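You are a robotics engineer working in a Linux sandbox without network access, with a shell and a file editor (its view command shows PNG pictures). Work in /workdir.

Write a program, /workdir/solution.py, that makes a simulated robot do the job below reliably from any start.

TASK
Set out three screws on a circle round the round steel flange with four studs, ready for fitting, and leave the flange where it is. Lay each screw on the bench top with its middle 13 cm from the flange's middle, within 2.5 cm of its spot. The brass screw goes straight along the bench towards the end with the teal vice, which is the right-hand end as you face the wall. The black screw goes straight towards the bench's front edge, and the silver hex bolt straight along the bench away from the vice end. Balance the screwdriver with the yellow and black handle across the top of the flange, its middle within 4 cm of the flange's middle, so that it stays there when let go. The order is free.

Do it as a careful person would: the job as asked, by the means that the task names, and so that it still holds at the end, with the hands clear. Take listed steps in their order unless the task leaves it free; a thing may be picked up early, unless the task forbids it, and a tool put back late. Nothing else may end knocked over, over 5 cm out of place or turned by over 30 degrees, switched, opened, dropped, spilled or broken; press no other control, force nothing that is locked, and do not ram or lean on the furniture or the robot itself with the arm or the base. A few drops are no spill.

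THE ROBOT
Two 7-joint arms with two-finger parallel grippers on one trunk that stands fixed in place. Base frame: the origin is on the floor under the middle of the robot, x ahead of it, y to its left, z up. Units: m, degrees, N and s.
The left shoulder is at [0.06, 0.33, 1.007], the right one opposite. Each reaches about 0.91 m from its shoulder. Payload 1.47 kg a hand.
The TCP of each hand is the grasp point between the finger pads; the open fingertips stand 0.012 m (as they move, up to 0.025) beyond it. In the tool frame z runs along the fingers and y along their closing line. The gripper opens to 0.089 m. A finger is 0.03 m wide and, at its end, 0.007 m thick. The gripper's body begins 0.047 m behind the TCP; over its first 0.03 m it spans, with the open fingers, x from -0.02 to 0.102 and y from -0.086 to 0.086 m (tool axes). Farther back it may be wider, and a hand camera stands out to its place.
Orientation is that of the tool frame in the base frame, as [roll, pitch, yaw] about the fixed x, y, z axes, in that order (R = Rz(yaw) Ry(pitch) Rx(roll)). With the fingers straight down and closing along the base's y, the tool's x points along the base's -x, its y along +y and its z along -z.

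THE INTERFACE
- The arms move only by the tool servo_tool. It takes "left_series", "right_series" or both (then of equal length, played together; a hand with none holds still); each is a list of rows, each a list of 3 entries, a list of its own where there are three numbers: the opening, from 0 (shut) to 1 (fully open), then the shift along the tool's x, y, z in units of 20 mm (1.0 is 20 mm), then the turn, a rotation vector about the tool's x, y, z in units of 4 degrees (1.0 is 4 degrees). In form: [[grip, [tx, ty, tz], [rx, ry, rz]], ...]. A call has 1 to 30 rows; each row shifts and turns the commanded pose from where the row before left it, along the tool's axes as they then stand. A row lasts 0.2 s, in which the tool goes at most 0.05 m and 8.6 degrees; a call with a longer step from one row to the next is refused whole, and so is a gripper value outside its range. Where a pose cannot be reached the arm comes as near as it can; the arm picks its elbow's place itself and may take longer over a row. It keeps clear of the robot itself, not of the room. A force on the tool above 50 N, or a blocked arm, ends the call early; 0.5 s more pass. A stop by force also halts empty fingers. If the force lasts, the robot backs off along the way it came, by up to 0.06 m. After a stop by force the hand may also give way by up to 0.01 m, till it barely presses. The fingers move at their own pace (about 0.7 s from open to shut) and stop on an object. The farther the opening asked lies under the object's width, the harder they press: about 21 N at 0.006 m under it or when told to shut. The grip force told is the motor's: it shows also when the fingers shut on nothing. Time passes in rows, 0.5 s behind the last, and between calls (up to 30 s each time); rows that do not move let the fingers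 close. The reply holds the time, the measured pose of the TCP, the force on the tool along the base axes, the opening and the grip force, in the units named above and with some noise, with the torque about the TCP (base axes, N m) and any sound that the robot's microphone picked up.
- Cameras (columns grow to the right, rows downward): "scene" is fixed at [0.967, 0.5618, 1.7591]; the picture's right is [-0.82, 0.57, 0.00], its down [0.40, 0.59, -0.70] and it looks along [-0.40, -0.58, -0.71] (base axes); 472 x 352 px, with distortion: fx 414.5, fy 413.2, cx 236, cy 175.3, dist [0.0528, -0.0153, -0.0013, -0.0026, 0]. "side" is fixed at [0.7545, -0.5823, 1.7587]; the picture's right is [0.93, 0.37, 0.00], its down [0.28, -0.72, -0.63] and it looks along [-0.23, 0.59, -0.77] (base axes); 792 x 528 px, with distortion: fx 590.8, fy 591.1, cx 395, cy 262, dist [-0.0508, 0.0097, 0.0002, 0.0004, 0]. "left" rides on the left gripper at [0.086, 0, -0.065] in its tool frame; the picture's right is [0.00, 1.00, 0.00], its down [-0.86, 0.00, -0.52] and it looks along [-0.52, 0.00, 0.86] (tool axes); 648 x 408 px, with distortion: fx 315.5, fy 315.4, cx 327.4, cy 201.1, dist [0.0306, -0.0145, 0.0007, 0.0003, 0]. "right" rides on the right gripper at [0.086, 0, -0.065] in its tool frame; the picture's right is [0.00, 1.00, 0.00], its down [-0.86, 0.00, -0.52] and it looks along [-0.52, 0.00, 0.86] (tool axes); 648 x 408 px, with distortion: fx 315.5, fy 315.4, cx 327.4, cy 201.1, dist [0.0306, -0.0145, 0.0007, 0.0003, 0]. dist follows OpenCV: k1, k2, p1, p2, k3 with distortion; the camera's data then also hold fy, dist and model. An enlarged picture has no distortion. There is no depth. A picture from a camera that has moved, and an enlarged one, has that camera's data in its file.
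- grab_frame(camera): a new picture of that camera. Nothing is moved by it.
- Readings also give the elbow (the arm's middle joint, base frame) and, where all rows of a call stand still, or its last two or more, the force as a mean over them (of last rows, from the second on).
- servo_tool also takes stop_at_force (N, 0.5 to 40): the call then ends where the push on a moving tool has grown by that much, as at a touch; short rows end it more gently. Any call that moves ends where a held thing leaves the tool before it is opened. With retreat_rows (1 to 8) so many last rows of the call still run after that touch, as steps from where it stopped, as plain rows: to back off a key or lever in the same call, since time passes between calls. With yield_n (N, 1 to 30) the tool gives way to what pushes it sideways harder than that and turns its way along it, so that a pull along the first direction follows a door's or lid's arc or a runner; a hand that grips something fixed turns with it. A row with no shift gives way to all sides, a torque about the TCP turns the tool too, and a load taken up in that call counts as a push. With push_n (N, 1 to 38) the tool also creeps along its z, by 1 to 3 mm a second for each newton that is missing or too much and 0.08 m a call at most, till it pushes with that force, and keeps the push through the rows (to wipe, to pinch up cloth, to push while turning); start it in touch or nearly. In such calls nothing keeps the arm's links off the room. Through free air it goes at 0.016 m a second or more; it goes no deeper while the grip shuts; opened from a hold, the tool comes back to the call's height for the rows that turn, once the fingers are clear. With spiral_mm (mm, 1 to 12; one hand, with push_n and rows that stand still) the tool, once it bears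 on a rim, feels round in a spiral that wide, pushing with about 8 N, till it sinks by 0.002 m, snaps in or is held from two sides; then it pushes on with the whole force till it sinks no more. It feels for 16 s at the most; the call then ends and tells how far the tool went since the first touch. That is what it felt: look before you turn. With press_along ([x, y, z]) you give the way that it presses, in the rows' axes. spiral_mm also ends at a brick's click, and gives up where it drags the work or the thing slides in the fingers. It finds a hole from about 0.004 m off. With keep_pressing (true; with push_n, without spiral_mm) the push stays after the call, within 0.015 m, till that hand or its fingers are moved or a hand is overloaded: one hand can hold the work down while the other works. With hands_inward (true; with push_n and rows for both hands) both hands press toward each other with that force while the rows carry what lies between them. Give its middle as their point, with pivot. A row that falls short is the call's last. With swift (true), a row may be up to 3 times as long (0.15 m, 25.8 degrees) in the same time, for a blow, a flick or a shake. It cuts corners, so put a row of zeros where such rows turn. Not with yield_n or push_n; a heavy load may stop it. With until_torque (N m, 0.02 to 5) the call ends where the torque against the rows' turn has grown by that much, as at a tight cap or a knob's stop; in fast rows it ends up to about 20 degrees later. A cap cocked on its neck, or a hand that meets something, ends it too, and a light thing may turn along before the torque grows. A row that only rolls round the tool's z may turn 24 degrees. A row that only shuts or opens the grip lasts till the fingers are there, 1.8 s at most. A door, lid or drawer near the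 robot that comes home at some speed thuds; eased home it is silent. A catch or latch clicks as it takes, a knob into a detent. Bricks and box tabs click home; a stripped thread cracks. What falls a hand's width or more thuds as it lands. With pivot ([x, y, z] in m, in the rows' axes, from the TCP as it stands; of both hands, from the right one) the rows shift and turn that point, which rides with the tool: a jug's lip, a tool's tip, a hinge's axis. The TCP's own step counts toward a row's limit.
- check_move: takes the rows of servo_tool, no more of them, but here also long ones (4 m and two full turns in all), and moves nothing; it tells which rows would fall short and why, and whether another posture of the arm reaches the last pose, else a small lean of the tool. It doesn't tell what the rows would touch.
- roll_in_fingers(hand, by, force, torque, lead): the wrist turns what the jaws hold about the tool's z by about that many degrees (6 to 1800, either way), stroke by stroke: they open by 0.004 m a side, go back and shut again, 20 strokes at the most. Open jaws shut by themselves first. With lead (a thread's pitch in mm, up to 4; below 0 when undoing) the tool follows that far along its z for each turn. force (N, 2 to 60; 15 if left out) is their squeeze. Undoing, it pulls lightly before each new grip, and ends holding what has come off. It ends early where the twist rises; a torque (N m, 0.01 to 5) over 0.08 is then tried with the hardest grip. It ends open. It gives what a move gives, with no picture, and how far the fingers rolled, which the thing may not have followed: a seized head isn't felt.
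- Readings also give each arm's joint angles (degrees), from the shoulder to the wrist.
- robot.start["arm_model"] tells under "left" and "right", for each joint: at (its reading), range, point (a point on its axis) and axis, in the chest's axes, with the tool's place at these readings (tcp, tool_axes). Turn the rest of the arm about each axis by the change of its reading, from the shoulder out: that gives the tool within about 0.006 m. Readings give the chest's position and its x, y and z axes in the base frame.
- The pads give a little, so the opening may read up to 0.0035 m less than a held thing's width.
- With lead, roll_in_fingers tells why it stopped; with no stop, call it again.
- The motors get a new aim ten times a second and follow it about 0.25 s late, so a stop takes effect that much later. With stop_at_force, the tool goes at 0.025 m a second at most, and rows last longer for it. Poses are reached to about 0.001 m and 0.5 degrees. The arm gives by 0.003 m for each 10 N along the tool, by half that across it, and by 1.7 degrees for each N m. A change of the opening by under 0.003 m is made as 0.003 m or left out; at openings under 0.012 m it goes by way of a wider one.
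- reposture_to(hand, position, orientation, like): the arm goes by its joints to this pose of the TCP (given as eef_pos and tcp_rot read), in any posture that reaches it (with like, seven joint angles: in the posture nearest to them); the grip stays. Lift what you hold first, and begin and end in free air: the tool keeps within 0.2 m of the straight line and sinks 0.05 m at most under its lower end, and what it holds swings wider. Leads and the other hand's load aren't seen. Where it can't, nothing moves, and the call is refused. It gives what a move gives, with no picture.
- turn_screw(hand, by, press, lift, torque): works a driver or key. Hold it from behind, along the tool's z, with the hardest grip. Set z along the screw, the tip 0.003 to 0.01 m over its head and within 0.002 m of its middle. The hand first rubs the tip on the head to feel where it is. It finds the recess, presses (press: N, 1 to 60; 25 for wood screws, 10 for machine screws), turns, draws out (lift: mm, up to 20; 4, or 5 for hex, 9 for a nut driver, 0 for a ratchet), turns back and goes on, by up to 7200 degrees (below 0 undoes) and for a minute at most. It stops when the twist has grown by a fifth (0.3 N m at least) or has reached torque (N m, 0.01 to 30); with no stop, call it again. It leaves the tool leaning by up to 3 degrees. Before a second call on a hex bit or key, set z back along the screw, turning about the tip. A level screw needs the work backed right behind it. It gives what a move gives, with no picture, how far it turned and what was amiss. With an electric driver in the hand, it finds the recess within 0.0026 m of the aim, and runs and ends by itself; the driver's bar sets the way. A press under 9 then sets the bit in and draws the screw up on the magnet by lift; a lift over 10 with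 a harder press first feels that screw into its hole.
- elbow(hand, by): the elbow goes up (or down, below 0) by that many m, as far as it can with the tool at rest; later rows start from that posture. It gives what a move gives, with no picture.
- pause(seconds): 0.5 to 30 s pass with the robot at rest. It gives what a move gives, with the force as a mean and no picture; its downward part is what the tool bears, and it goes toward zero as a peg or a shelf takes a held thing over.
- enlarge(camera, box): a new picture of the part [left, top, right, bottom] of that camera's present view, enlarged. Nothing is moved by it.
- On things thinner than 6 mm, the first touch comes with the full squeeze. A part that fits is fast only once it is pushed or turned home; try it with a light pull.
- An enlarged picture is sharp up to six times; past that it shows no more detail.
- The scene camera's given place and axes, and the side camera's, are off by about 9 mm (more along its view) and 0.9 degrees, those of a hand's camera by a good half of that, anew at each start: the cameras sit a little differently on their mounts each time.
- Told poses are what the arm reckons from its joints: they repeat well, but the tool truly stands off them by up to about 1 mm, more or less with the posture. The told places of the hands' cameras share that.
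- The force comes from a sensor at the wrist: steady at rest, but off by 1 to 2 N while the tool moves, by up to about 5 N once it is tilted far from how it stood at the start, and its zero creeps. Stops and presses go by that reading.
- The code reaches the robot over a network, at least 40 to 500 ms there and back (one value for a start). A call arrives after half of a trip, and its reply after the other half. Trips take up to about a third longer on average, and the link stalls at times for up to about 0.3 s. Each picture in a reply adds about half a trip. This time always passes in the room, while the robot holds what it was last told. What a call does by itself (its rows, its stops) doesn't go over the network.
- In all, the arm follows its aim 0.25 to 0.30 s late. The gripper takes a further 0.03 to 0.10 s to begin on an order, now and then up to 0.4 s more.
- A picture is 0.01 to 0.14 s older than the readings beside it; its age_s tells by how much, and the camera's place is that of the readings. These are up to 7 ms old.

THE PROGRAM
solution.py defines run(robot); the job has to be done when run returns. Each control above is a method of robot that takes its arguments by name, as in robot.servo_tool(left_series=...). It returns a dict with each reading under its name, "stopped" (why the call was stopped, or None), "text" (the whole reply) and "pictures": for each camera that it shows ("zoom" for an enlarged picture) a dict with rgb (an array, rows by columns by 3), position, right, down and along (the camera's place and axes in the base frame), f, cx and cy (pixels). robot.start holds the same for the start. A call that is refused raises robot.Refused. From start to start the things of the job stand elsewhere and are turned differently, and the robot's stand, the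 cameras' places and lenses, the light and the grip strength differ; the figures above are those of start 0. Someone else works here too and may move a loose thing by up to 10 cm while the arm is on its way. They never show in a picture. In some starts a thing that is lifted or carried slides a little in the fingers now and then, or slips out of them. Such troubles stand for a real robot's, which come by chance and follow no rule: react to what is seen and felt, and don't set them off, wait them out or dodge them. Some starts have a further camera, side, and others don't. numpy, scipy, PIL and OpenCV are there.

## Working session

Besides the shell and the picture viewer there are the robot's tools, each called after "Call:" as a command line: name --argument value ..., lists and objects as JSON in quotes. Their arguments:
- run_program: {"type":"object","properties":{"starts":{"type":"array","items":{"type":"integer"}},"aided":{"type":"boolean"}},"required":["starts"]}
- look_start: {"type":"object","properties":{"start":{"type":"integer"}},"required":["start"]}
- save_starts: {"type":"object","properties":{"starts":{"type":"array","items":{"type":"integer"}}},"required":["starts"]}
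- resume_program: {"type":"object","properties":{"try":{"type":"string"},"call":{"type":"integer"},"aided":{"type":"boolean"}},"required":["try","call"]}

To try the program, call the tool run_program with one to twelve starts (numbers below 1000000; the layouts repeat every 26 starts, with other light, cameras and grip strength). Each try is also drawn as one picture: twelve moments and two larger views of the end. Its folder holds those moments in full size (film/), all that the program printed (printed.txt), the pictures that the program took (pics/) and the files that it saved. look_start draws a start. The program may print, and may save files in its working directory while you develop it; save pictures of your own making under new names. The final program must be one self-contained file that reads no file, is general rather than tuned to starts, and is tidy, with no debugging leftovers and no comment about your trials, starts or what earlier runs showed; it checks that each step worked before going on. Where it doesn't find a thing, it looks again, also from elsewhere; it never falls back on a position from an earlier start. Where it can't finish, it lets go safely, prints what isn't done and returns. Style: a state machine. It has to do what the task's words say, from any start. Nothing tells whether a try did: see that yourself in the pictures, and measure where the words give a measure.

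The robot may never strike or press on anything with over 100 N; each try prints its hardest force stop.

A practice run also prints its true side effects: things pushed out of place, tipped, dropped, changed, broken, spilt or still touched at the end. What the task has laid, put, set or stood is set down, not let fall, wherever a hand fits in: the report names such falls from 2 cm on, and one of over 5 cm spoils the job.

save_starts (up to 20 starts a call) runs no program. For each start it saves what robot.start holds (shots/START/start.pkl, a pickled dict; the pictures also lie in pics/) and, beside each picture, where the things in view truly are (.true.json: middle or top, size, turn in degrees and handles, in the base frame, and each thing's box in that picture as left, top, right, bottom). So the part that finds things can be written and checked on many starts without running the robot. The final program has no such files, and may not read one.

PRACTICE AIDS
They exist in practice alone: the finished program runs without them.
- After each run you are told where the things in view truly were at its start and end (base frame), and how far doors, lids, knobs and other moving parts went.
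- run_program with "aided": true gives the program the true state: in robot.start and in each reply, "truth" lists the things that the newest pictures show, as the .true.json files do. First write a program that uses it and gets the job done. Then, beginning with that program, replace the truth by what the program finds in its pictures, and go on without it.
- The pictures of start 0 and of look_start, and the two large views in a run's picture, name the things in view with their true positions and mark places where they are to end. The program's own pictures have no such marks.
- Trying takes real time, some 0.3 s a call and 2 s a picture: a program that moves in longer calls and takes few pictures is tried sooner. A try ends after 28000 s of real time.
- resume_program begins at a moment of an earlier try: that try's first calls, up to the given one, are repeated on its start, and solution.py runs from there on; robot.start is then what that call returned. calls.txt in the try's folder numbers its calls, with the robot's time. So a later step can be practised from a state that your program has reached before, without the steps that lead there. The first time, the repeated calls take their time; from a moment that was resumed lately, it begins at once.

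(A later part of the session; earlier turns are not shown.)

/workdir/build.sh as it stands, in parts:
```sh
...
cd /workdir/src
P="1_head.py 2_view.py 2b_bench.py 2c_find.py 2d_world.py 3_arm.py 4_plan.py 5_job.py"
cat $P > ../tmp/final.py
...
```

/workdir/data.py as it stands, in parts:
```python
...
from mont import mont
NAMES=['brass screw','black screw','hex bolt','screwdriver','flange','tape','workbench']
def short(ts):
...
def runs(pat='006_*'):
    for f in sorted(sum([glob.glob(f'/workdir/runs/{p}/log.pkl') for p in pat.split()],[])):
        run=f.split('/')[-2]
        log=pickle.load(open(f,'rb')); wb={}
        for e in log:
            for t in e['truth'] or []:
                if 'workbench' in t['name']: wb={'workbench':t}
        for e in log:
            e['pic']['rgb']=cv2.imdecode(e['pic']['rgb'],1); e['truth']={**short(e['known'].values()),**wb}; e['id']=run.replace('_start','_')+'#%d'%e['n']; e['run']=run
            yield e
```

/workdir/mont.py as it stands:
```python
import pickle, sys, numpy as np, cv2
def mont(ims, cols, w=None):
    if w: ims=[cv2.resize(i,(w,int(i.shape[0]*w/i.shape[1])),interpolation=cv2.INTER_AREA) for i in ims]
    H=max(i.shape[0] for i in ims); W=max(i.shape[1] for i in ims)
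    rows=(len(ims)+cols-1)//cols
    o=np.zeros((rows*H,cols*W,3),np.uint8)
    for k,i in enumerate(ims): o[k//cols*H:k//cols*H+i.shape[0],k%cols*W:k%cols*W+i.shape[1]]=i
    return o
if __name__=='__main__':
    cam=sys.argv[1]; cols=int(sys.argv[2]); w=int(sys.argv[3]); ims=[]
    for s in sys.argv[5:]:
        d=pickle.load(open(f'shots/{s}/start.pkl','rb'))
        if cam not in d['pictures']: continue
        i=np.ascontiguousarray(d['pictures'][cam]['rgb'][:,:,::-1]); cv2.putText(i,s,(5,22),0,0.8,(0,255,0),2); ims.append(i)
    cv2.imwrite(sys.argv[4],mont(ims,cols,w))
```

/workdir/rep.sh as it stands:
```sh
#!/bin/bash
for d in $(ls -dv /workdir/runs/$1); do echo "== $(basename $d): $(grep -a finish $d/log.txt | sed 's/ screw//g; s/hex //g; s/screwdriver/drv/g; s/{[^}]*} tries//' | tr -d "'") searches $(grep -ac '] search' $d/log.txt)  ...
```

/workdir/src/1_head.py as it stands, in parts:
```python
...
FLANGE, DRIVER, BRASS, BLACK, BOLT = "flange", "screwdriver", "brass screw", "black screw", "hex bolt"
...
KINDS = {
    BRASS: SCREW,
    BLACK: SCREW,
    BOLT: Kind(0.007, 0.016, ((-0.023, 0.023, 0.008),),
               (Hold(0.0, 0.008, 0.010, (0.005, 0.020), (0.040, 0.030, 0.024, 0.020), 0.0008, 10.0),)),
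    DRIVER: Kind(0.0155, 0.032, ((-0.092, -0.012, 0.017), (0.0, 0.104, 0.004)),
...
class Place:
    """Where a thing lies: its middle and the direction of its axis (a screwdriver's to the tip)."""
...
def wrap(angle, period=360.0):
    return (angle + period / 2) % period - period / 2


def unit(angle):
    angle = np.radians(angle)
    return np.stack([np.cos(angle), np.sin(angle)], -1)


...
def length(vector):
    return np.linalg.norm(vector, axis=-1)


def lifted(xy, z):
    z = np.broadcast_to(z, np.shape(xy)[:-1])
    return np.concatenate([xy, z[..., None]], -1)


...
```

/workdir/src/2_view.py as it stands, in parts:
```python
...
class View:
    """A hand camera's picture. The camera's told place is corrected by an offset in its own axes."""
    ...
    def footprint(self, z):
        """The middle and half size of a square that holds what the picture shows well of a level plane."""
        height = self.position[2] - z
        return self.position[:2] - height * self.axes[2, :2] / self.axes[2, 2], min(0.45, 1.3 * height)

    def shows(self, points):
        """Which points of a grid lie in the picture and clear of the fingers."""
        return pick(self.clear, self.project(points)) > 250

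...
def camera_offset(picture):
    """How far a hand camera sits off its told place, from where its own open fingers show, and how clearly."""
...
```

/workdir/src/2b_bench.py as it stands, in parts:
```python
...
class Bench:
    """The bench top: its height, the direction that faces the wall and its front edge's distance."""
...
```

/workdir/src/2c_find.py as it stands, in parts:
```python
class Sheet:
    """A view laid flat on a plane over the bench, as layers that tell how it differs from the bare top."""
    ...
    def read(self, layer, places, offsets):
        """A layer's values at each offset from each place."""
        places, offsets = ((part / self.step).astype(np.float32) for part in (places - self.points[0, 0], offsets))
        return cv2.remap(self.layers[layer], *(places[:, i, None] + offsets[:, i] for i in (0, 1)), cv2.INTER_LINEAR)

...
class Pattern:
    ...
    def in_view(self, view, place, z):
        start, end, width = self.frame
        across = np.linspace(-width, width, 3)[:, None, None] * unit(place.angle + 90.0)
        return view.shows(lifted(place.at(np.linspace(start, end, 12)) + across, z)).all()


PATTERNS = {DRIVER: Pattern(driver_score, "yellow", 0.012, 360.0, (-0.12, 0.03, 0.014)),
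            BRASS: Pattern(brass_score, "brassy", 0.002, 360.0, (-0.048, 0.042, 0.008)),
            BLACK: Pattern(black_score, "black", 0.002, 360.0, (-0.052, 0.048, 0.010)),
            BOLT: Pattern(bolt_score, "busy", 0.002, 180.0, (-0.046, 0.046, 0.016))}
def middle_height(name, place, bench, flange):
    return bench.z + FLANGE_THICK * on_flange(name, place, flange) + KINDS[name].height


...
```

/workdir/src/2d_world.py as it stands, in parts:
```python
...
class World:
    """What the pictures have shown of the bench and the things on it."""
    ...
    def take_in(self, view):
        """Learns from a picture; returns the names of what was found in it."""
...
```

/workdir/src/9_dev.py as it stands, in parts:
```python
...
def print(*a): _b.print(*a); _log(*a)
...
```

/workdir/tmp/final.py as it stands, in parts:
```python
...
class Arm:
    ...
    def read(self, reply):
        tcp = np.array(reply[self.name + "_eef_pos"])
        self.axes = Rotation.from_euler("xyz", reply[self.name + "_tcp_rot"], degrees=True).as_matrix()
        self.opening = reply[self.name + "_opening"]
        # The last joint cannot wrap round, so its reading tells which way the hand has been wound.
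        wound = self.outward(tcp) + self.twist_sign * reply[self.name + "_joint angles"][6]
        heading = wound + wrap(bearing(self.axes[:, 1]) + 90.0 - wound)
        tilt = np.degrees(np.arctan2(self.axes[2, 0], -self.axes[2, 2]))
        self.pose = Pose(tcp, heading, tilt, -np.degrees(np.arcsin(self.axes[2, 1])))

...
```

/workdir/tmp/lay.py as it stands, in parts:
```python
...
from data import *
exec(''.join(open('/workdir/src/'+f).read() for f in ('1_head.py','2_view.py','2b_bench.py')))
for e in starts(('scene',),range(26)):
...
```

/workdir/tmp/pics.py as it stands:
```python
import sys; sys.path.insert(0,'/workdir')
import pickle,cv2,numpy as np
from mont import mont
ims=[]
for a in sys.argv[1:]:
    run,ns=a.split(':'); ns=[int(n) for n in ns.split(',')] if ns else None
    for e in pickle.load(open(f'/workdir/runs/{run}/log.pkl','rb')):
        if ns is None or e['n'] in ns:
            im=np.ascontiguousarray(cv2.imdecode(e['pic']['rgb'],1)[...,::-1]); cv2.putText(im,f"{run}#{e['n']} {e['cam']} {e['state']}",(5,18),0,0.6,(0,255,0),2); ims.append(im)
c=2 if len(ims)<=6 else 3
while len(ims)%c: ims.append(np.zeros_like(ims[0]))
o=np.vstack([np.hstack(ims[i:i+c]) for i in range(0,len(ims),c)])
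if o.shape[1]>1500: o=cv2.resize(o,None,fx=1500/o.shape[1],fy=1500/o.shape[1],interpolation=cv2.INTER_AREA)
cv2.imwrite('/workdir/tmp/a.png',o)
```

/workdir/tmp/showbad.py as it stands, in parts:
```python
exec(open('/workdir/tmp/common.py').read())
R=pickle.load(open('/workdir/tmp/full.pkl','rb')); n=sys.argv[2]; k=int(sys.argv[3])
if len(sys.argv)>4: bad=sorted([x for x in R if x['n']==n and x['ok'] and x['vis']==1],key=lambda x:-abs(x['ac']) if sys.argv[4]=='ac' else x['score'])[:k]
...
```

```bash
cd /workdir && ./rep.sh '008_*'; grep -a -A200 "approach screwdriver" runs/008_start62/log.txt | cut -c1-200
```

```text
== 008_start53: [198s #99] finish  {brass: 1, black: 1, bolt: 1, drv: 2} searches 15 RESULT bra 4 bla 6 hex 4 scr 12 z 0.971
== 008_start54: [251s #119] finish  {brass: 1, black: 1, bolt: 1, drv: 3} searches 9 RESULT bra 4 bla 4 hex 0 scr 17 z 0.971
      WRONG find_bench hex bolt [0.568 0.267] -3 1.52 [0.578, 0.257, 0.948] 180.0
[152s #73] turn_back open 0.0317 dz 0.0162 at [0.608 0.038]
== 008_start55: [227s #106] finish  {brass: 1, black: 1, bolt: 1, drv: 2} searches 13 RESULT bra 7 bla 4 hex 1 scr 17 z 0.971
      WRONG search screwdriver [0.703 0.28 ] 180 0.72 [0.821, 0.279, 0.955] 5.0
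== 008_start56: [150s #76] finish  {brass: 1, black: 1, bolt: 1, drv: 1} searches 6 RESULT bra 3 bla 2 hex 3 scr 18 z 0.971
== 008_start57: [202s #108] finish  {brass: 1, black: 1, bolt: 1, drv: 3} searches 14 RESULT bra 2 bla 1 hex 3 scr 15 z 0.971
      WRONG find_bench black screw [0.725 0.152] -140 0.66 [0.557, -0.261, 0.947] 180.0
      WRONG search black screw [0.73  0.156] -138 0.68 [0.557, -0.261, 0.947] 180.0
      STOPPED stopped in row 5 (left hand): the held thing left the tool; the commanded pose is now the measured one
== 008_start58: [236s #109] finish  {brass: 1, black: 1, bolt: 1, drv: 2} searches 13 RESULT bra 3 bla 2 hex 4 scr 12 z 0.971
      WRONG find_bench black screw [ 0.54  -0.152] -179 1.18 [0.55, -0.142, 0.947] -180.0
      check: left hand would fall short: row 4 (row 4: the arm is stretched; short by 0.026 m and 14.0 degrees; another posture of the arm reaches the
      check: left hand would fall short: row 4 (row 4: the arm is stretched; short by 0.013 m and 7.0 degrees; another posture of the arm reaches the 
      check: left hand would fall short: row 4 (row 4: the arm is stretched; short by 0.026 m and 14.0 degrees; another posture of the arm reaches the
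== 008_start59: [138s #75] finish  {brass: 1, black: 1, bolt: 1, drv: 1} searches 7 RESULT bra 3 bla 3 hex 2 scr 18 z 0.971
== 008_start60: [162s #81] finish  {brass: 1, black: 1, bolt: 1, drv: 1} searches 8 RESULT bra 2 bla 4 hex 1 scr 12 z 0.971
      WRONG find_bench flange [ 0.747 -0.106] 0 0.68 [0.76, -0.094, 0.955] 180.0
== 008_start61: [216s #124] finish  {brass: 1, black: 3, bolt: 1, drv: 1} searches 21 RESULT bra 5 bla 4 hex 1 scr 17 z 0.971
      WRONG find_bench black screw [0.514 0.205] -38 0.79 [0.578, -0.229, 0.947] 180.0
      WRONG search black screw [0.506 0.215] -36 0.94 [0.578, -0.229, 0.947] 180.0
      STOPPED stopped in row 5 (left hand): the held thing left the tool; the commanded pose is now the measured one
== 008_start62: [282s #134] finish  {brass: 1, black: 1, bolt: 1, drv: 3} searches 19 RESULT bra 3 bla 1 hex 1 scr 11 z 0.964
      STOPPED stopped in row 4 (left hand): the held thing left the tool; the commanded pose is now the measured one
== 008_start63: [222s #119] finish  {brass: 1, black: 1, bolt: 1, drv: 3} searches 15 RESULT bra 1 bla 1 hex 1 scr 15 z 0.971
      WRONG find_bench screwdriver [0.531 0.26 ] -84 1.13 [0.54, 0.272, 0.955] -85.0
      STOPPED stopped in row 4 (right hand): the held thing left the tool; the commanded pose is now the measured one
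== 008_start64: [173s #91] finish  {brass: 1, black: 1, bolt: 1, drv: 2} searches 10 RESULT bra 7 bla 2 hex 4 scr 15 z 0.971
      WRONG find_bench hex bolt [0.524 0.072] 8 0.92 [0.523, 0.084, 0.948] 180.0
[169s #77] approach screwdriver left at -0.045 facing 180.0 tilt 30.0 roll 0.0 -> [0.6   0.021] 210 final False
[174s #78] aim 
    saw #79 0.3s scr 0.754 0.274 154 (1.17)
[174s #79] grasp 
[186s #84] carry open 0.0332 h 0.016 z 0.9405
      truth 187.1 servo screwdriver [0.754, 0.274, 0.955] -> [0.754, 0.273, 0.973] 155.0 0
      STOPPED stopped in row 4 (left hand): the held thing left the tool; the commanded pose is now the measured one
      truth 188.8 servo screwdriver [0.754, 0.273, 0.973] -> [0.722, 0.216, 0.948] 160.0 157
[189s #86] withdraw open 0.0 dz 0.0168 at [0.7   0.193]
[190s #87] search flange [ 0.68 -0.18]
    saw #90 0.5s fla 0.677 -0.180 0 (0.70) | bra 0.676 -0.309 178 (1.15) | bla 0.545 -0.180 -128 (1.00) | hex 0.675 -0.053 -29 (1.17)
[198s #90] search screwdriver [0.7  0.19]
    saw #93 0.4s hex 0.675 -0.040 -27 (0.81)
[205s #93] search screwdriver [0.7  0.19]
    saw #95 0.4s 
[207s #95] search screwdriver [0.6  0.19]
    saw #97 0.5s 
[210s #97] search screwdriver [0.7  0.29]
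    saw #99 0.4s 
[213s #99] search screwdriver [0.7  0.09]
    saw #101 0.5s hex 0.676 -0.045 -30 (1.17) | scr 0.721 0.215 162 (1.24)
[215s #102] approach screwdriver left at -0.045 facing 180.0 tilt 25.0 roll 0.0 -> [0.6  0.07] 180 final False
[220s #103] aim 
    saw #104 0.3s scr 0.720 0.219 160 (1.30)
[220s #104] grasp 
[233s #109] carry open 0.0332 h 0.016 z 0.9408
      truth 234.2 servo screwdriver [0.722, 0.216, 0.948] -> [0.722, 0.216, 0.965] 160.0 157
      truth 236.7 servo screwdriver [0.722, 0.216, 0.965] -> [0.602, 0.068, 0.964] -179.0 157
[237s #111] set_down open 0.0332 h 0.016 z 0.9408
      truth 239.4 servo screwdriver [0.602, 0.068, 0.964] -> [0.602, 0.069, 0.948] -179.0 157
[239s #112] let_go open 0.0332 dz -0.0006 at [0.601 0.07 ]
[241s #113] withdraw open 0.0431 dz -0.0006 at [0.601 0.07 ]
[242s #114] search flange [ 0.68 -0.18]
    saw #117 0.6s fla 0.677 -0.179 0 (0.70) | bra 0.676 -0.309 178 (1.17) | bla 0.546 -0.180 -128 (1.01) | hex 0.675 -0.053 -27 (1.16) | scr 0.600 0.071 179 (0.86)
[250s #118] approach screwdriver right at -0.045 facing 180.0 tilt 25.0 roll 0.0 -> [ 0.663 -0.179] 180 final True
[254s #119] aim 
    saw #120 0.4s hex 0.676 -0.044 -32 (1.20) | scr 0.599 0.070 -180 (1.26)
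[254s #120] grasp 
[267s #125] carry open 0.0328 h 0.042 z 0.9408
      truth 268.3 servo screwdriver [0.602, 0.069, 0.948] -> [0.603, 0.069, 0.991] -180.0 159
      truth 271.4 servo screwdriver [0.603, 0.069, 0.991] -> [0.666, -0.18, 0.991] -180.0 159
[271s #127] set_down open 0.0323 h 0.042 z 0.9408
      truth 275.5 servo screwdriver [0.666, -0.18, 0.991] -> [0.666, -0.18, 0.964] -179.0 159
[276s #128] let_go open 0.0323 dz -0.0010 at [ 0.662 -0.179]
[277s #129] withdraw open 0.0429 dz -0.0010 at [ 0.662 -0.179]
[278s #130] search flange [ 0.68 -0.18]
    saw #132 0.6s fla 0.676 -0.180 0 (0.58) | bra 0.676 -0.309 178 (1.16) | bla 0.545 -0.181 -128 (0.94) | hex 0.675 -0.054 -27 (1.16) | scr 0.665 -0.179 -180 (1.05)
[280s #132] review 
[280s #132] search flange [ 0.68 -0.18]
    saw #134 0.6s fla 0.676 -0.179 0 (0.60) | bra 0.676 -0.309 178 (1.15) | bla 0.545 -0.181 -129 (0.93) | hex 0.674 -0.053 -27 (1.14) | scr 0.665 -0.179 -180 (1.09)
[282s #134] finish {'brass screw': 0.0249, 'black screw': 0.0232, 'hex bolt': 0.0206, 'screwdriver': 0.0285} tries {'brass screw': 1, 'black screw': 1, 'hex bolt': 1, 'screwdriver': 3}
lowest elbow 1.199
RESULT bra 3 bla 1 hex 1 scr 11 z 0.964
```

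View /workdir/runs/008_start62/film.png

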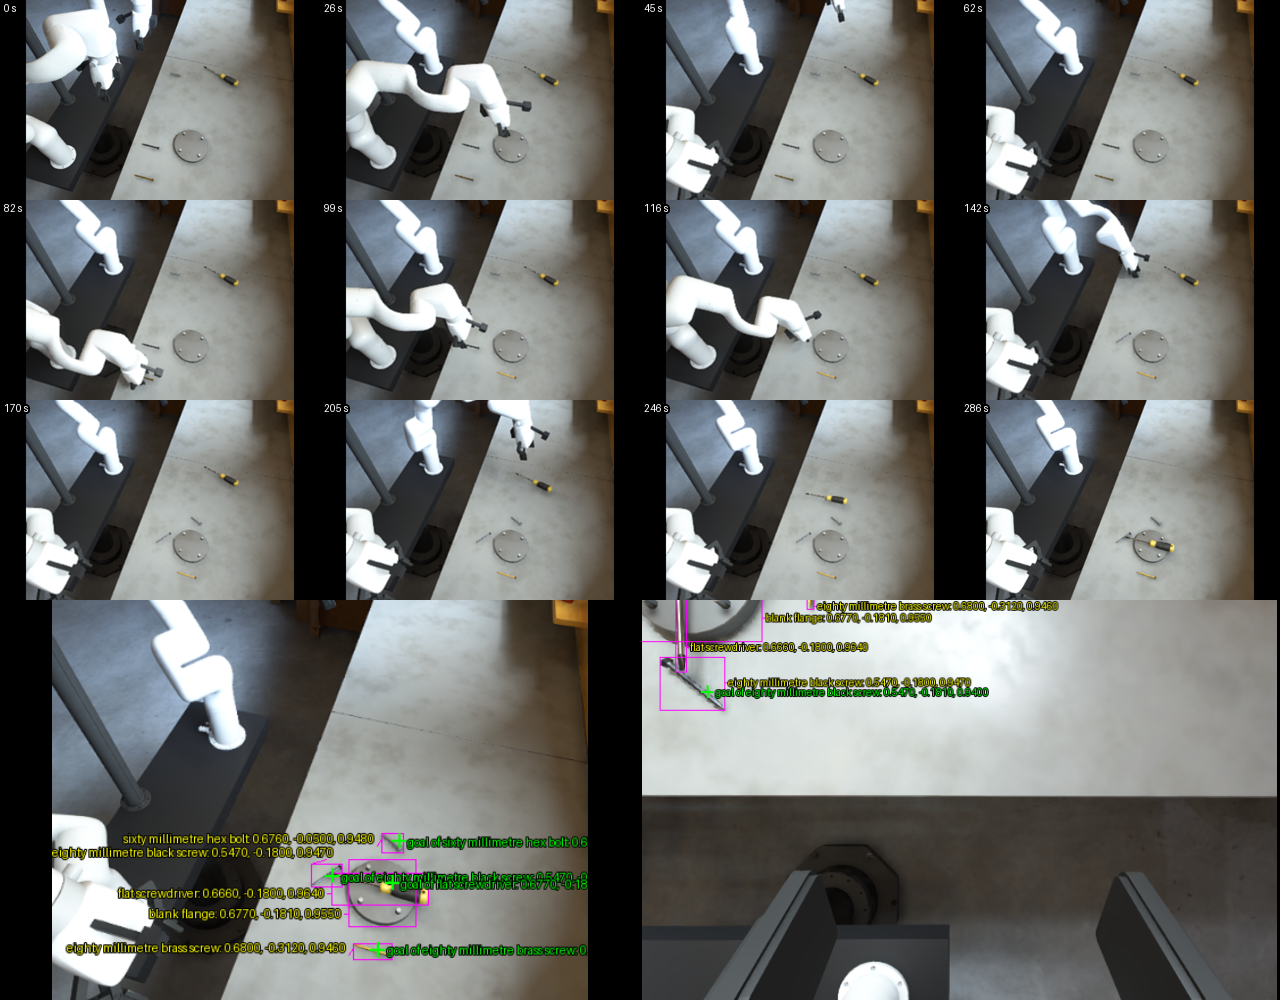

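```bash
cd /workdir && sed -n '1,75p' runs/008_start61/log.txt | grep -av "truth" | cut -c1-170; echo; grep -a -B12 -A12 "turn_back" runs/008_start54/log.txt | cut -c1-170; sed -n '1,32p' runs/008_start62/log.txt | cut -c1-170
```

```text
[0s #0] survey 
[17s #8] find_bench 
      WRONG find_bench black screw [0.514 0.205] -38 0.79 [0.578, -0.229, 0.947] 180.0
    saw #8 1.5s bla 0.514 0.205 -38 (0.79) | scr 0.544 0.195 145 (0.96)
    saw #8 0.5s 
    saw #8 0.8s bra 0.586 -0.458 178 (1.30) | bla 0.573 -0.228 0 (1.18) | hex 0.568 0.057 4 (0.97)
    saw #8 0.4s bra 0.590 -0.455 -180 (1.12) | bla 0.576 -0.226 0 (1.01)
    Bench(z=np.float64(0.9438793885714288), angle=np.float64(0.0), edge=np.float64(0.468)) [(array([-0.0007, -0.0029,  0.002 ]), np.float64(0.45)), (array([0., 0., 0.]), 
[17s #8] search flange [0.67 0.  ]
    saw #10 1.0s bla 0.576 -0.225 -1 (1.12) | hex 0.573 0.044 -4 (0.79)
[26s #10] search flange [0.67 0.5 ]
    saw #12 0.4s 
[31s #12] search flange [ 0.67 -0.5 ]
    saw #15 0.5s bra 0.589 -0.458 -180 (1.06)
[36s #15] search flange [ 0.67 -0.25]
    saw #17 0.7s bla 0.576 -0.231 0 (1.12)
[39s #17] search flange [0.67 0.25]
      WRONG search black screw [0.506 0.215] -36 0.94 [0.578, -0.229, 0.947] 180.0
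    saw #20 0.8s bla 0.506 0.215 -36 (0.94) | hex 0.575 0.058 -2 (1.00) | scr 0.545 0.197 144 (0.94)
[44s #20] search flange [0.81 0.11]
    saw #22 0.8s fla 0.813 0.026 0 (0.73)
[51s #24] approach brass screw right at 0.0 facing 180.0 tilt 40.0 roll 0.0 -> [ 0.813 -0.104] 200 final True
[53s #25] aim 
    saw #26 0.4s bra 0.589 -0.456 -180 (1.11)
[53s #26] grasp 
[64s #31] carry open 0.0072 h 0.016 z 0.9404
[69s #33] set_down open 0.0072 h 0.016 z 0.9404
[72s #34] let_go open 0.0072 dz -0.0003 at [ 0.812 -0.102]
[73s #35] withdraw open 0.0168 dz -0.0002 at [ 0.812 -0.102]
[75s #36] search flange [0.81 0.03]
    saw #38 0.5s fla 0.813 0.024 0 (0.75) | bra 0.811 -0.101 -160 (1.33)
[81s #40] approach screwdriver left at -0.045 facing 180.0 tilt 15.0 roll 0.0 -> [0.698 0.324] 180 final False
[84s #41] aim 
    saw #42 0.6s scr 0.542 0.195 147 (0.96)
[84s #42] grasp 
[95s #47] carry open 0.0331 h 0.026 z 0.9408
      STOPPED stopped in row 5 (left hand): the held thing left the tool; the commanded pose is now the measured one
[98s #49] withdraw open 0.0 dz 0.0256 at [0.616 0.257]
[99s #50] search flange [0.81 0.02]
    saw #52 0.7s fla 0.814 0.022 0 (0.78) | bra 0.812 -0.103 -160 (1.39)
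[101s #52] search screwdriver [0.62 0.26]
    saw #54 0.5s hex 0.572 0.055 -1 (1.06) | scr 0.574 0.219 156 (0.99)
[104s #55] approach black screw left at 0.0 facing 0.0 tilt 20.0 roll 0.0 -> [0.684 0.022] 310 final True
[107s #56] aim 
    saw #57 0.4s 
[107s #57] search black screw [0.51 0.22]
    saw #59 0.8s 
[109s #59] search black screw [0.51 0.22]
    saw #61 0.4s 
[111s #61] search black screw [0.41 0.22]
    saw #63 0.4s 
[113s #63] search black screw [0.51 0.32]
    saw #65 0.6s hex 0.571 0.056 -3 (1.34)
[115s #65] search black screw [0.51 0.12]
    saw #67 0.6s 
[119s #67] search black screw [0.67 0.5 ]
    saw #69 0.7s 
[122s #69] search black screw [ 0.67 -0.5 ]
    saw #72 0.5s 
[128s #72] search black screw [ 0.67 -0.25]
    saw #74 0.5s bla 0.576 -0.231 0 (1.10)
[131s #75] approach black screw right at 0.0 facing 0.0 tilt 25.0 roll 0.0 -> [0.684 0.022] 50 final True
[133s #76] aim 
    saw #77 0.3s bla 0.576 -0.231 1 (1.17)
[133s #77] grasp 
[143s #82] carry open 0.0072 h 0.016 z 0.9409
[147s #84] set_down open 0.0072 h 0.016 z 0.9409

[112s #55] withdraw open 0.0192 dz 0.0029 at [ 0.724 -0.032]
[113s #56] search flange [ 0.72 -0.16]
    saw #59 0.5s fla 0.724 -0.162 0 (0.91) | bra 0.720 -0.292 -180 (1.26) | bla 0.593 -0.160 -128 (1.13) | hex 0.724 -0.038 -28 (1.35)
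[127s #61] approach screwdriver left at -0.045 facing 180.0 tilt 15.0 roll 0.0 -> [0.608 0.038] 90 final False
[130s #62] aim 
    saw #63 0.3s scr 0.653 0.514 123 (1.12)
    saw #64 0.3s scr 0.653 0.513 123 (1.12)
[130s #64] grasp 
[143s #69] carry open 0.0333 h 0.016 z 0.9409
      truth 144.5 servo screwdriver [0.654, 0.511, 0.955] -> [0.653, 0.511, 0.971] 123.0 0
      truth 149.2 servo screwdriver [0.653, 0.511, 0.971] -> [0.615, 0.069, 0.956] 84.0 1
[149s #71] set_down open 0.0317 h 0.016 z 0.9409
[152s #73] turn_back open 0.0317 dz 0.0162 at [0.608 0.038]
[152s #73] carry open 0.0317 h 0.016 z 0.9409
      truth 158.1 servo screwdriver [0.615, 0.069, 0.956] -> [0.643, 0.543, 0.956] 117.0 1
[158s #75] set_down open 0.0312 h 0.016 z 0.9409
[161s #77] let_go open 0.0312 dz 0.0159 at [0.654 0.514]
[162s #78] withdraw open 0.0416 dz 0.0162 at [0.655 0.514]
[164s #79] search flange [ 0.72 -0.16]
    saw #82 0.5s fla 0.724 -0.162 0 (0.88) | bra 0.720 -0.292 -180 (1.26) | bla 0.593 -0.161 -128 (1.13) | hex 0.724 -0.038 -27 (1.32)
[170s #82] search screwdriver [0.66 0.51]
    saw #85 0.4s scr 0.642 0.543 117 (1.11)
[177s #86] approach screwdriver left at -0.045 facing 180.0 tilt 20.0 roll 0.0 -> [0.608 0.038] 90 final False
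[183s #87] aim 
    saw #88 0.4s scr 0.642 0.546 117 (1.10)
[0s #0] survey 
[19s #8] find_bench 
    saw #8 1.0s hex 0.512 0.218 0 (0.77)
    saw #8 0.4s hex 0.509 0.218 -4 (1.12)
    saw #8 0.5s fla 0.677 -0.179 0 (0.63) | bra 0.515 -0.367 179 (1.13) | bla 0.500 -0.231 -180 (1.12)
    saw #8 0.4s bra 0.517 -0.367 -180 (1.08) | bla 0.502 -0.233 -180 (1.08)
    Bench(z=np.float64(0.9389988685714287), angle=np.float64(0.0), edge=np.float64(0.42)) [(array([ 0.0015, -0.001 , -0.0056]), np.float64(0.64)), (array([-0.0013, -0.001
[19s #8] search flange [ 0.68 -0.18]
    saw #10 0.4s fla 0.677 -0.179 0 (0.70) | bla 0.500 -0.230 -180 (1.15)
[26s #10] search screwdriver [0.62 0.25]
    saw #13 0.5s hex 0.514 0.216 0 (0.80)
[33s #13] search screwdriver [ 0.62 -0.5 ]
    saw #16 0.3s bra 0.517 -0.367 -180 (1.08)
[40s #16] search screwdriver [0.62 0.5 ]
    saw #19 0.8s 
[45s #19] search screwdriver [0.62 0.  ]
    saw #21 0.6s bla 0.499 -0.230 179 (1.21)
[50s #21] search screwdriver [ 0.62 -0.25]
    saw #24 0.4s bra 0.515 -0.367 179 (1.17) | bla 0.501 -0.231 -180 (1.12)
[58s #24] search screwdriver [0.76 0.33]
    saw #27 0.6s scr 0.756 0.274 153 (1.19)
[70s #29] approach brass screw right at 0.0 facing 180.0 tilt 15.0 roll 0.0 -> [ 0.677 -0.309] 180 final True
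[73s #30] aim 
    saw #31 0.4s bra 0.515 -0.368 -180 (1.02)
[73s #31] grasp 
[84s #36] carry open 0.0073 h 0.016 z 0.9411
      truth 85.4 servo brass screw [0.517, -0.369, 0.947] -> [0.517, -0.369, 0.962] -180.0 1
      truth 88.4 servo brass screw [0.517, -0.369, 0.962] -> [0.679, -0.309, 0.962] -180.0 1
[88s #38] set_down open 0.0073 h 0.016 z 0.9411
      truth 91.2 servo brass screw [0.679, -0.309, 0.962] -> [0.68, -0.309, 0.947] -180.0 2
[91s #39] let_go open 0.0073 dz -0.0000 at [ 0.677 -0.308]
[93s #40] withdraw open 0.0172 dz -0.0000 at [ 0.677 -0.308]
```

```bash
cd /workdir && grep -a -A1 "WRONG search screwdriver" runs/008_start55/log.txt;  grep -a -A1 "WRONG search black" runs/008_start57/log.txt; python tmp/pics.py 008_start61:2,20 008_start57:2,10,13 008_start55:$(grep -a -A1 "WRONG search screwdriver" runs/008_start55/log.txt | grep -o "#[0-9]*" | tr -d '#')
```

```text
      WRONG search screwdriver [0.703 0.28 ] 180 0.72 [0.821, 0.279, 0.955] 5.0
    saw #18 0.6s scr 0.703 0.280 180 (0.72)
      WRONG search black screw [0.73  0.156] -138 0.68 [0.557, -0.261, 0.947] 180.0
    saw #15 0.7s bla 0.730 0.156 -138 (0.68) | hex 0.584 0.230 2 (0.76) | scr 0.578 0.295 -164 (1.02)
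```

View /workdir/tmp/a.png

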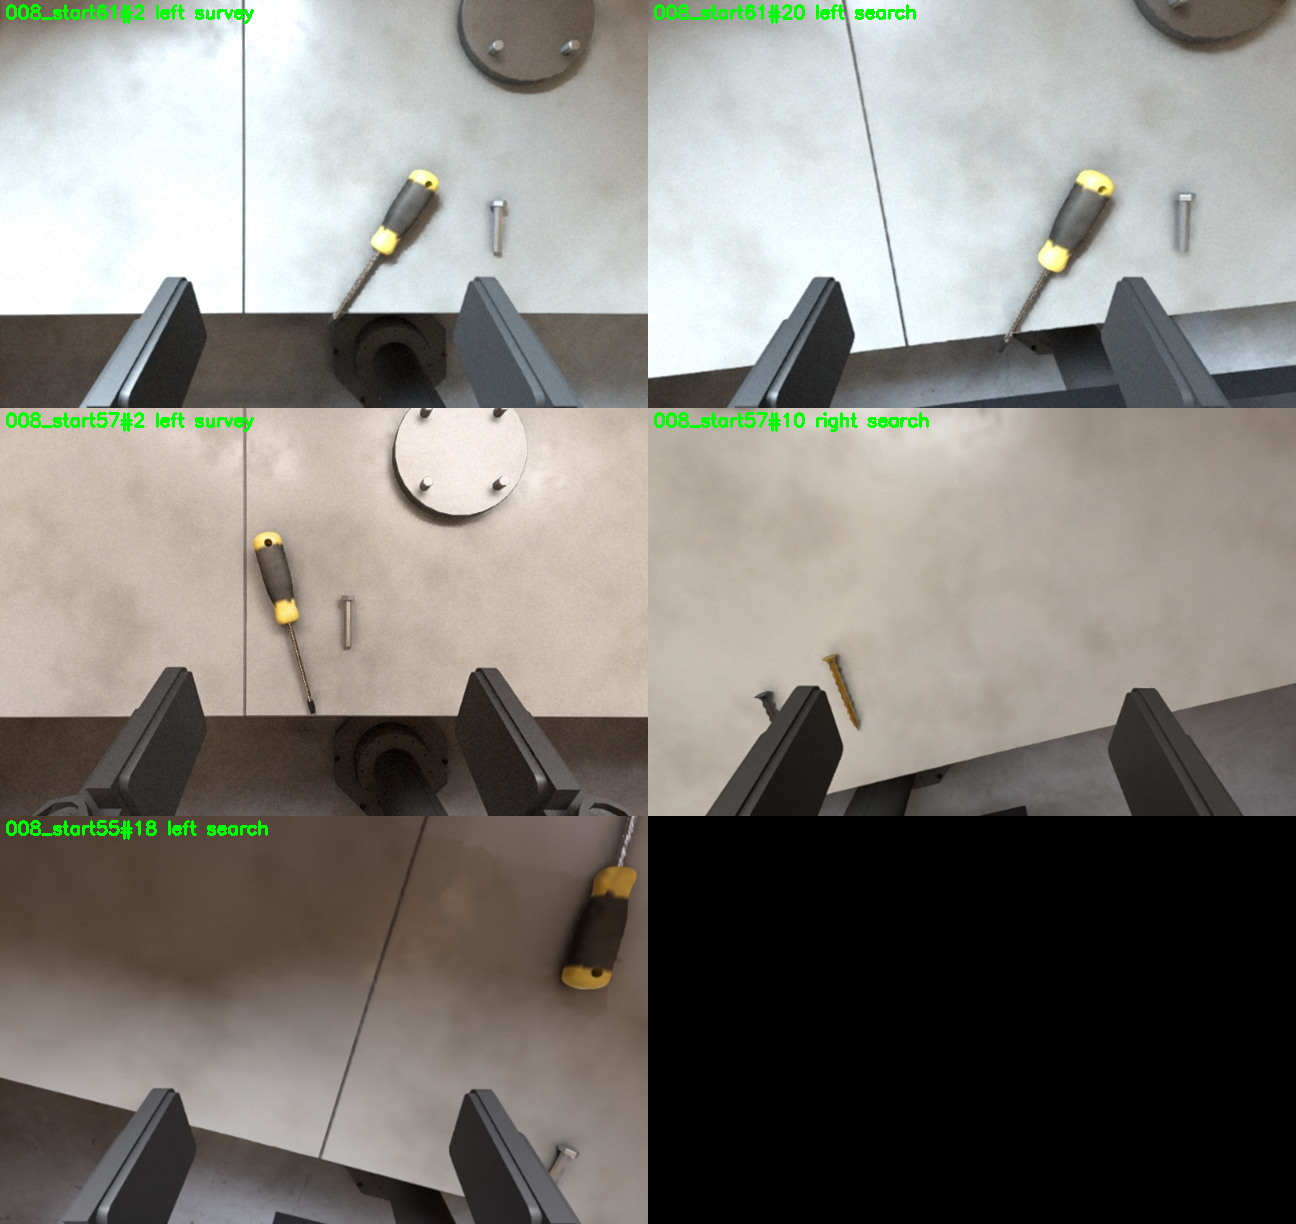

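```bash
cd /workdir && cat > tmp/common.py <<'E'
import os; os.environ['OMP_NUM_THREADS']='1'; os.environ['OPENBLAS_NUM_THREADS']='1'
import sys,time,itertools,random; sys.path.insert(0,'/workdir')
from data import *
cv2.setNumThreads(1)
exec(''.join(open('/workdir/src/'+f).read() for f in ('1_head.py','2_view.py','2b_bench.py','2c_find.py','2d_world.py')))
np.set_printoptions(suppress=True,linewidth=200)
def entries(pat):
    """hand pictures with open fingers, calibrated views, true bench"""
    for run,es in itertools.groupby(runs(pat),lambda e:e['run']):
        es=[e for e in es if e['cam'] in('left','right')]
        cf=f'/workdir/runs/{run}/cal.pkl'
        if not os.path.exists(cf):
            cal={}
            for h in('left','right'):
                fits=[camera_offset(e['pic']) for e in es if e['cam']==h and e['read'][h+'_opening']>0.088]
                o,q=max(fits,key=lambda f:f[1]) if fits else (0,0); cal[h]=o if q>0.45 else np.zeros(3)
            pickle.dump(cal,open(cf,'wb'))
        cal=pickle.load(open(cf,'rb'))
        for e in es:
            if e['read'][e['cam']+'_opening']<0.088: continue
            t=e['truth']['workbench']; a=wrap(t['yaw']+180)
            e['bench']=Bench(0.94,a,np.array(t['top'][:2])@unit(a)-0.326); e['view']=View(e['pic'],cal[e['cam']])
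            e['T']={n:Place(np.array(t['centre'][:2]),t['yaw']) for n,t in e['truth'].items() if n in (FLANGE,*KINDS)}
            yield e
def run_names(pat): return [f.split('/')[-2] for f in sorted(sum([glob.glob(f'/workdir/runs/{p}/log.pkl') for p in pat.split()],[]))]
def get(i):
    r=i.split('#')[0].replace('_','_start'); return next(e for e in entries(r) if e['id']==i)
def sheets(e):
    c,r=e['view'].footprint(0.94); return Sheet(e['view'],e['bench'],c,r,0.006,0.002),Sheet(e['view'],e['bench'],c,r,0.02,0.003)
E
cat > tmp/full.py <<'E'
from common import *
import multiprocessing as mp
LEAST_MATCH=0.45
def job(run):
    out=[]; last=None
    for e in entries(run):
        if last is not None and length(e['view'].position-last)<0.002: continue
        last=e['view'].position
        w=World(e['bench']); T=e['T']
        if e['state']!='survey' and FLANGE in T: w.flange=T[FLANGE]
        f=w.take_in(e['view']); got={n:(w.flange if n==FLANGE else w.things[n]) for n in f}
        for n in (FLANGE,*KINDS):
            t=T.get(n); p=got.get(n); vis=False
            if t is not None:
                if n==FLANGE: vis=e['view'].shows(lifted(t.xy+0.078*unit(np.arange(0,360,10.))[None],0.956)).all()
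                else:
                    a,b,wd=PATTERNS[n].frame; q=replace(PATTERNS[n],frame=(a-0.004,b+0.004,wd+0.003) if n==DRIVER else (a-0.004,-a+0.004,wd+0.003))
                    vis=q.in_view(e['view'],t,middle_height(n,t,e['bench'],T.get(FLANGE)))
            ok=p is not None and t is not None and length(p.xy-t.xy)<0.02 and abs(wrap(p.angle-t.angle,{FLANGE:90,DRIVER:360}.get(n,180)))<15
            out.append(dict(id=e['id'],state=e['state'],name=n,vis=vis,ok=ok,score=p.score if p else 0,err=length(p.xy-t.xy) if ok else None,aerr=abs(wrap(p.angle-t.angle,90)) if ok else None,p=p and (p.xy,p.angle),h=e['view'].position[2]-0.94))
    return out
if __name__=='__main__':
    with mp.Pool(2) as P: R=sum(P.map(job,run_names(sys.argv[1]),1),[])
    pickle.dump(R,open('/workdir/tmp/full.pkl','wb'))
    for n in (FLANGE,*KINDS):
        r=[x for x in R if x['name']==n]; tr=sorted([x for x in r if x['vis']],key=lambda x:x['score']*x['ok']); fa=sorted([x for x in r if x['score'] and not x['ok']],key=lambda x:-x['score'])
        aim=[x for x in r if x['ok'] and x['state']=='aim' and x['h']<0.24]
        print(f"== {n}: visible {len(tr)} pct",np.percentile([x['score']*x['ok'] for x in tr],[1,5,25,50,95]).round(2),'err',(1000*np.percentile([x['err'] for x in r if x['ok']],[50,95,100])).round(1),'aim err',(1000*np.percentile([x['err'] for x in aim] or [0],[50,95,100])).round(1))
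        print('   low :',' '.join(f"{x['id']}{x['state'][0]}={x['score']*x['ok']:.2f}" for x in tr[:10]))
        print(f'   false({len(fa)}):',' '.join(f"{x['id']}{x['state'][0]}={x['score']:.2f}" for x in fa[:10]))
E
cd tmp && time python full.py '007_* 008_*'
```

```text
== flange: visible 103 pct [0.58 0.62 0.74 0.8  0.92] err [2.  3.6 9.9] aim err [0. 0. 0.]
   low : 008_56#74s=0.57 008_56#76s=0.58 008_62#132s=0.60 008_62#6s=0.62 008_62#134s=0.62 008_57#106s=0.62 008_57#108s=0.63 008_59#73s=0.65 008_56#58s=0.68 008_62#10s=0.68
   false(0): 
== brass screw: visible 125 pct [0.84 0.97 1.09 1.17 1.32] err [ 2.2  4.4 10.6] aim err [2.  3.1 3.3]
   low : 008_57#41s=0.80 008_57#56s=0.83 008_59#2s=0.86 008_57#89s=0.96 008_57#73s=0.97 008_57#106s=0.97 008_57#108s=0.97 008_60#13a=0.99 008_59#15a=1.00 008_62#31a=1.00
   false(0): 
== black screw: visible 118 pct [0.64 0.68 0.94 1.04 1.24] err [ 2.5  5.5 10. ] aim err [2.  4.2 5.5]
   low : 007_0#21s=0.00 007_0#6s=0.64 008_55#13s=0.66 008_55#43a=0.67 008_64#87s=0.68 007_0#45a=0.68 008_55#6s=0.69 007_0#10s=0.69 007_0#8s=0.75 008_55#104s=0.75
   false(1): 008_57#2s=0.66
== hex bolt: visible 103 pct [0.66 0.73 0.84 0.98 1.46] err [ 4.8  8.7 11.5] aim err [2.4 6.7 8.2]
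   low : 008_63#17s=0.00 008_58#22s=0.66 007_0#10s=0.66 008_59#58s=0.70 008_53#18s=0.71 008_59#73s=0.73 007_14#78s=0.74 007_14#6s=0.74 008_63#19s=0.75 007_14#63s=0.75
   false(0): 
== screwdriver: visible 86 pct [0.55 0.8  0.97 1.08 1.23] err [ 3.1  7.3 11.5] aim err [3.  5.3 7.7]
   low : 008_53#78a=0.00 007_0#18s=0.65 007_0#89s=0.67 007_0#4s=0.70 008_63#72a=0.80 008_60#81s=0.81 007_0#2s=0.83 007_0#92a=0.84 008_62#117s=0.86 008_64#91s=0.87
   false(1): 008_55#18s=0.71
real	1m41.575s
user	3m14.839s
sys	0m1.713s
```

```bash
cd /workdir/tmp && sed -i 's/^LEAST_MATCH=0.45/import common; common.LEAST_MATCH=0.42/' full.py && time python full.py '006_* 007_* 008_*' && cd .. && python tmp/pics.py 007_start0:21 008_start55:43 008_start64:87 008_start63:17 008_start53:78 008_start58:22
```

```text
== flange: visible 180 pct [0.58 0.62 0.7  0.77 0.91] err [2.2 4.1 9.9] aim err [0. 0. 0.]
   low : 008_56#74s=0.57 006_2#127i=0.58 008_56#76s=0.58 006_9#77i=0.58 008_62#132s=0.60 006_3#93i=0.60 006_24#77i=0.61 008_62#6s=0.62 006_4#76i=0.62 008_62#134s=0.62
   false(0): 
== brass screw: visible 189 pct [0.83 0.96 1.08 1.18 1.28] err [ 2.1  5.1 10.6] aim err [2.  3.1 3.3]
   low : 008_57#41s=0.80 006_24#6p=0.80 008_57#56s=0.83 006_6#61i=0.85 006_6#96i=0.85 006_6#80i=0.85 008_59#2s=0.86 006_15#6p=0.92 006_2#14a=0.95 008_57#89s=0.96
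   false(3): 008_62#95s=0.46 008_58#95a=0.43 008_57#60a=0.42
== black screw: visible 190 pct [0.66 0.75 0.98 1.08 1.25] err [ 2.5  5.4 14.2] aim err [2.  4.2 5.5]
   low : 007_0#21s=0.56 007_0#6s=0.64 008_55#13s=0.66 008_55#43a=0.67 008_64#87s=0.68 007_0#45a=0.68 008_55#6s=0.69 007_0#10s=0.69 006_19#75i=0.73 007_0#8s=0.75
   false(17): 008_61#20s=0.66 008_57#2s=0.66 008_61#42a=0.64 008_60#2s=0.60 008_61#2s=0.54 008_58#4s=0.51 008_53#2s=0.50 006_2#4p=0.50 007_14#6s=0.50 008_61#4s=0.48
== hex bolt: visible 155 pct [0.6  0.74 0.87 1.01 1.44] err [ 4.2  8.3 11.5] aim err [2.4 6.7 8.2]
   low : 006_20#82i=0.00 008_63#17s=0.54 008_58#22s=0.66 007_0#10s=0.66 008_59#58s=0.70 008_53#18s=0.71 008_59#73s=0.73 007_14#78s=0.74 007_14#6s=0.74 006_14#6p=0.75
   false(21): 006_20#82i=0.97 007_0#4s=0.75 008_57#6s=0.62 007_0#89s=0.62 007_14#84s=0.60 007_14#82s=0.58 008_61#59s=0.57 008_62#19s=0.55 008_61#57a=0.55 006_6#96i=0.54
== screwdriver: visible 131 pct [0.65 0.81 0.99 1.09 1.24] err [ 2.9  7.  11.5] aim err [3.  5.3 7.7]
   low : 008_53#78a=0.00 007_0#18s=0.65 007_0#89s=0.67 006_22#63a=0.69 007_0#4s=0.70 008_63#72a=0.80 008_60#81s=0.81 006_15#4p=0.82 006_23#2p=0.83 007_0#2s=0.83
   false(2): 006_24#2p=0.76 008_55#18s=0.71
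real	2m31.833s
user	4m54.126s
sys	0m1.734s
```

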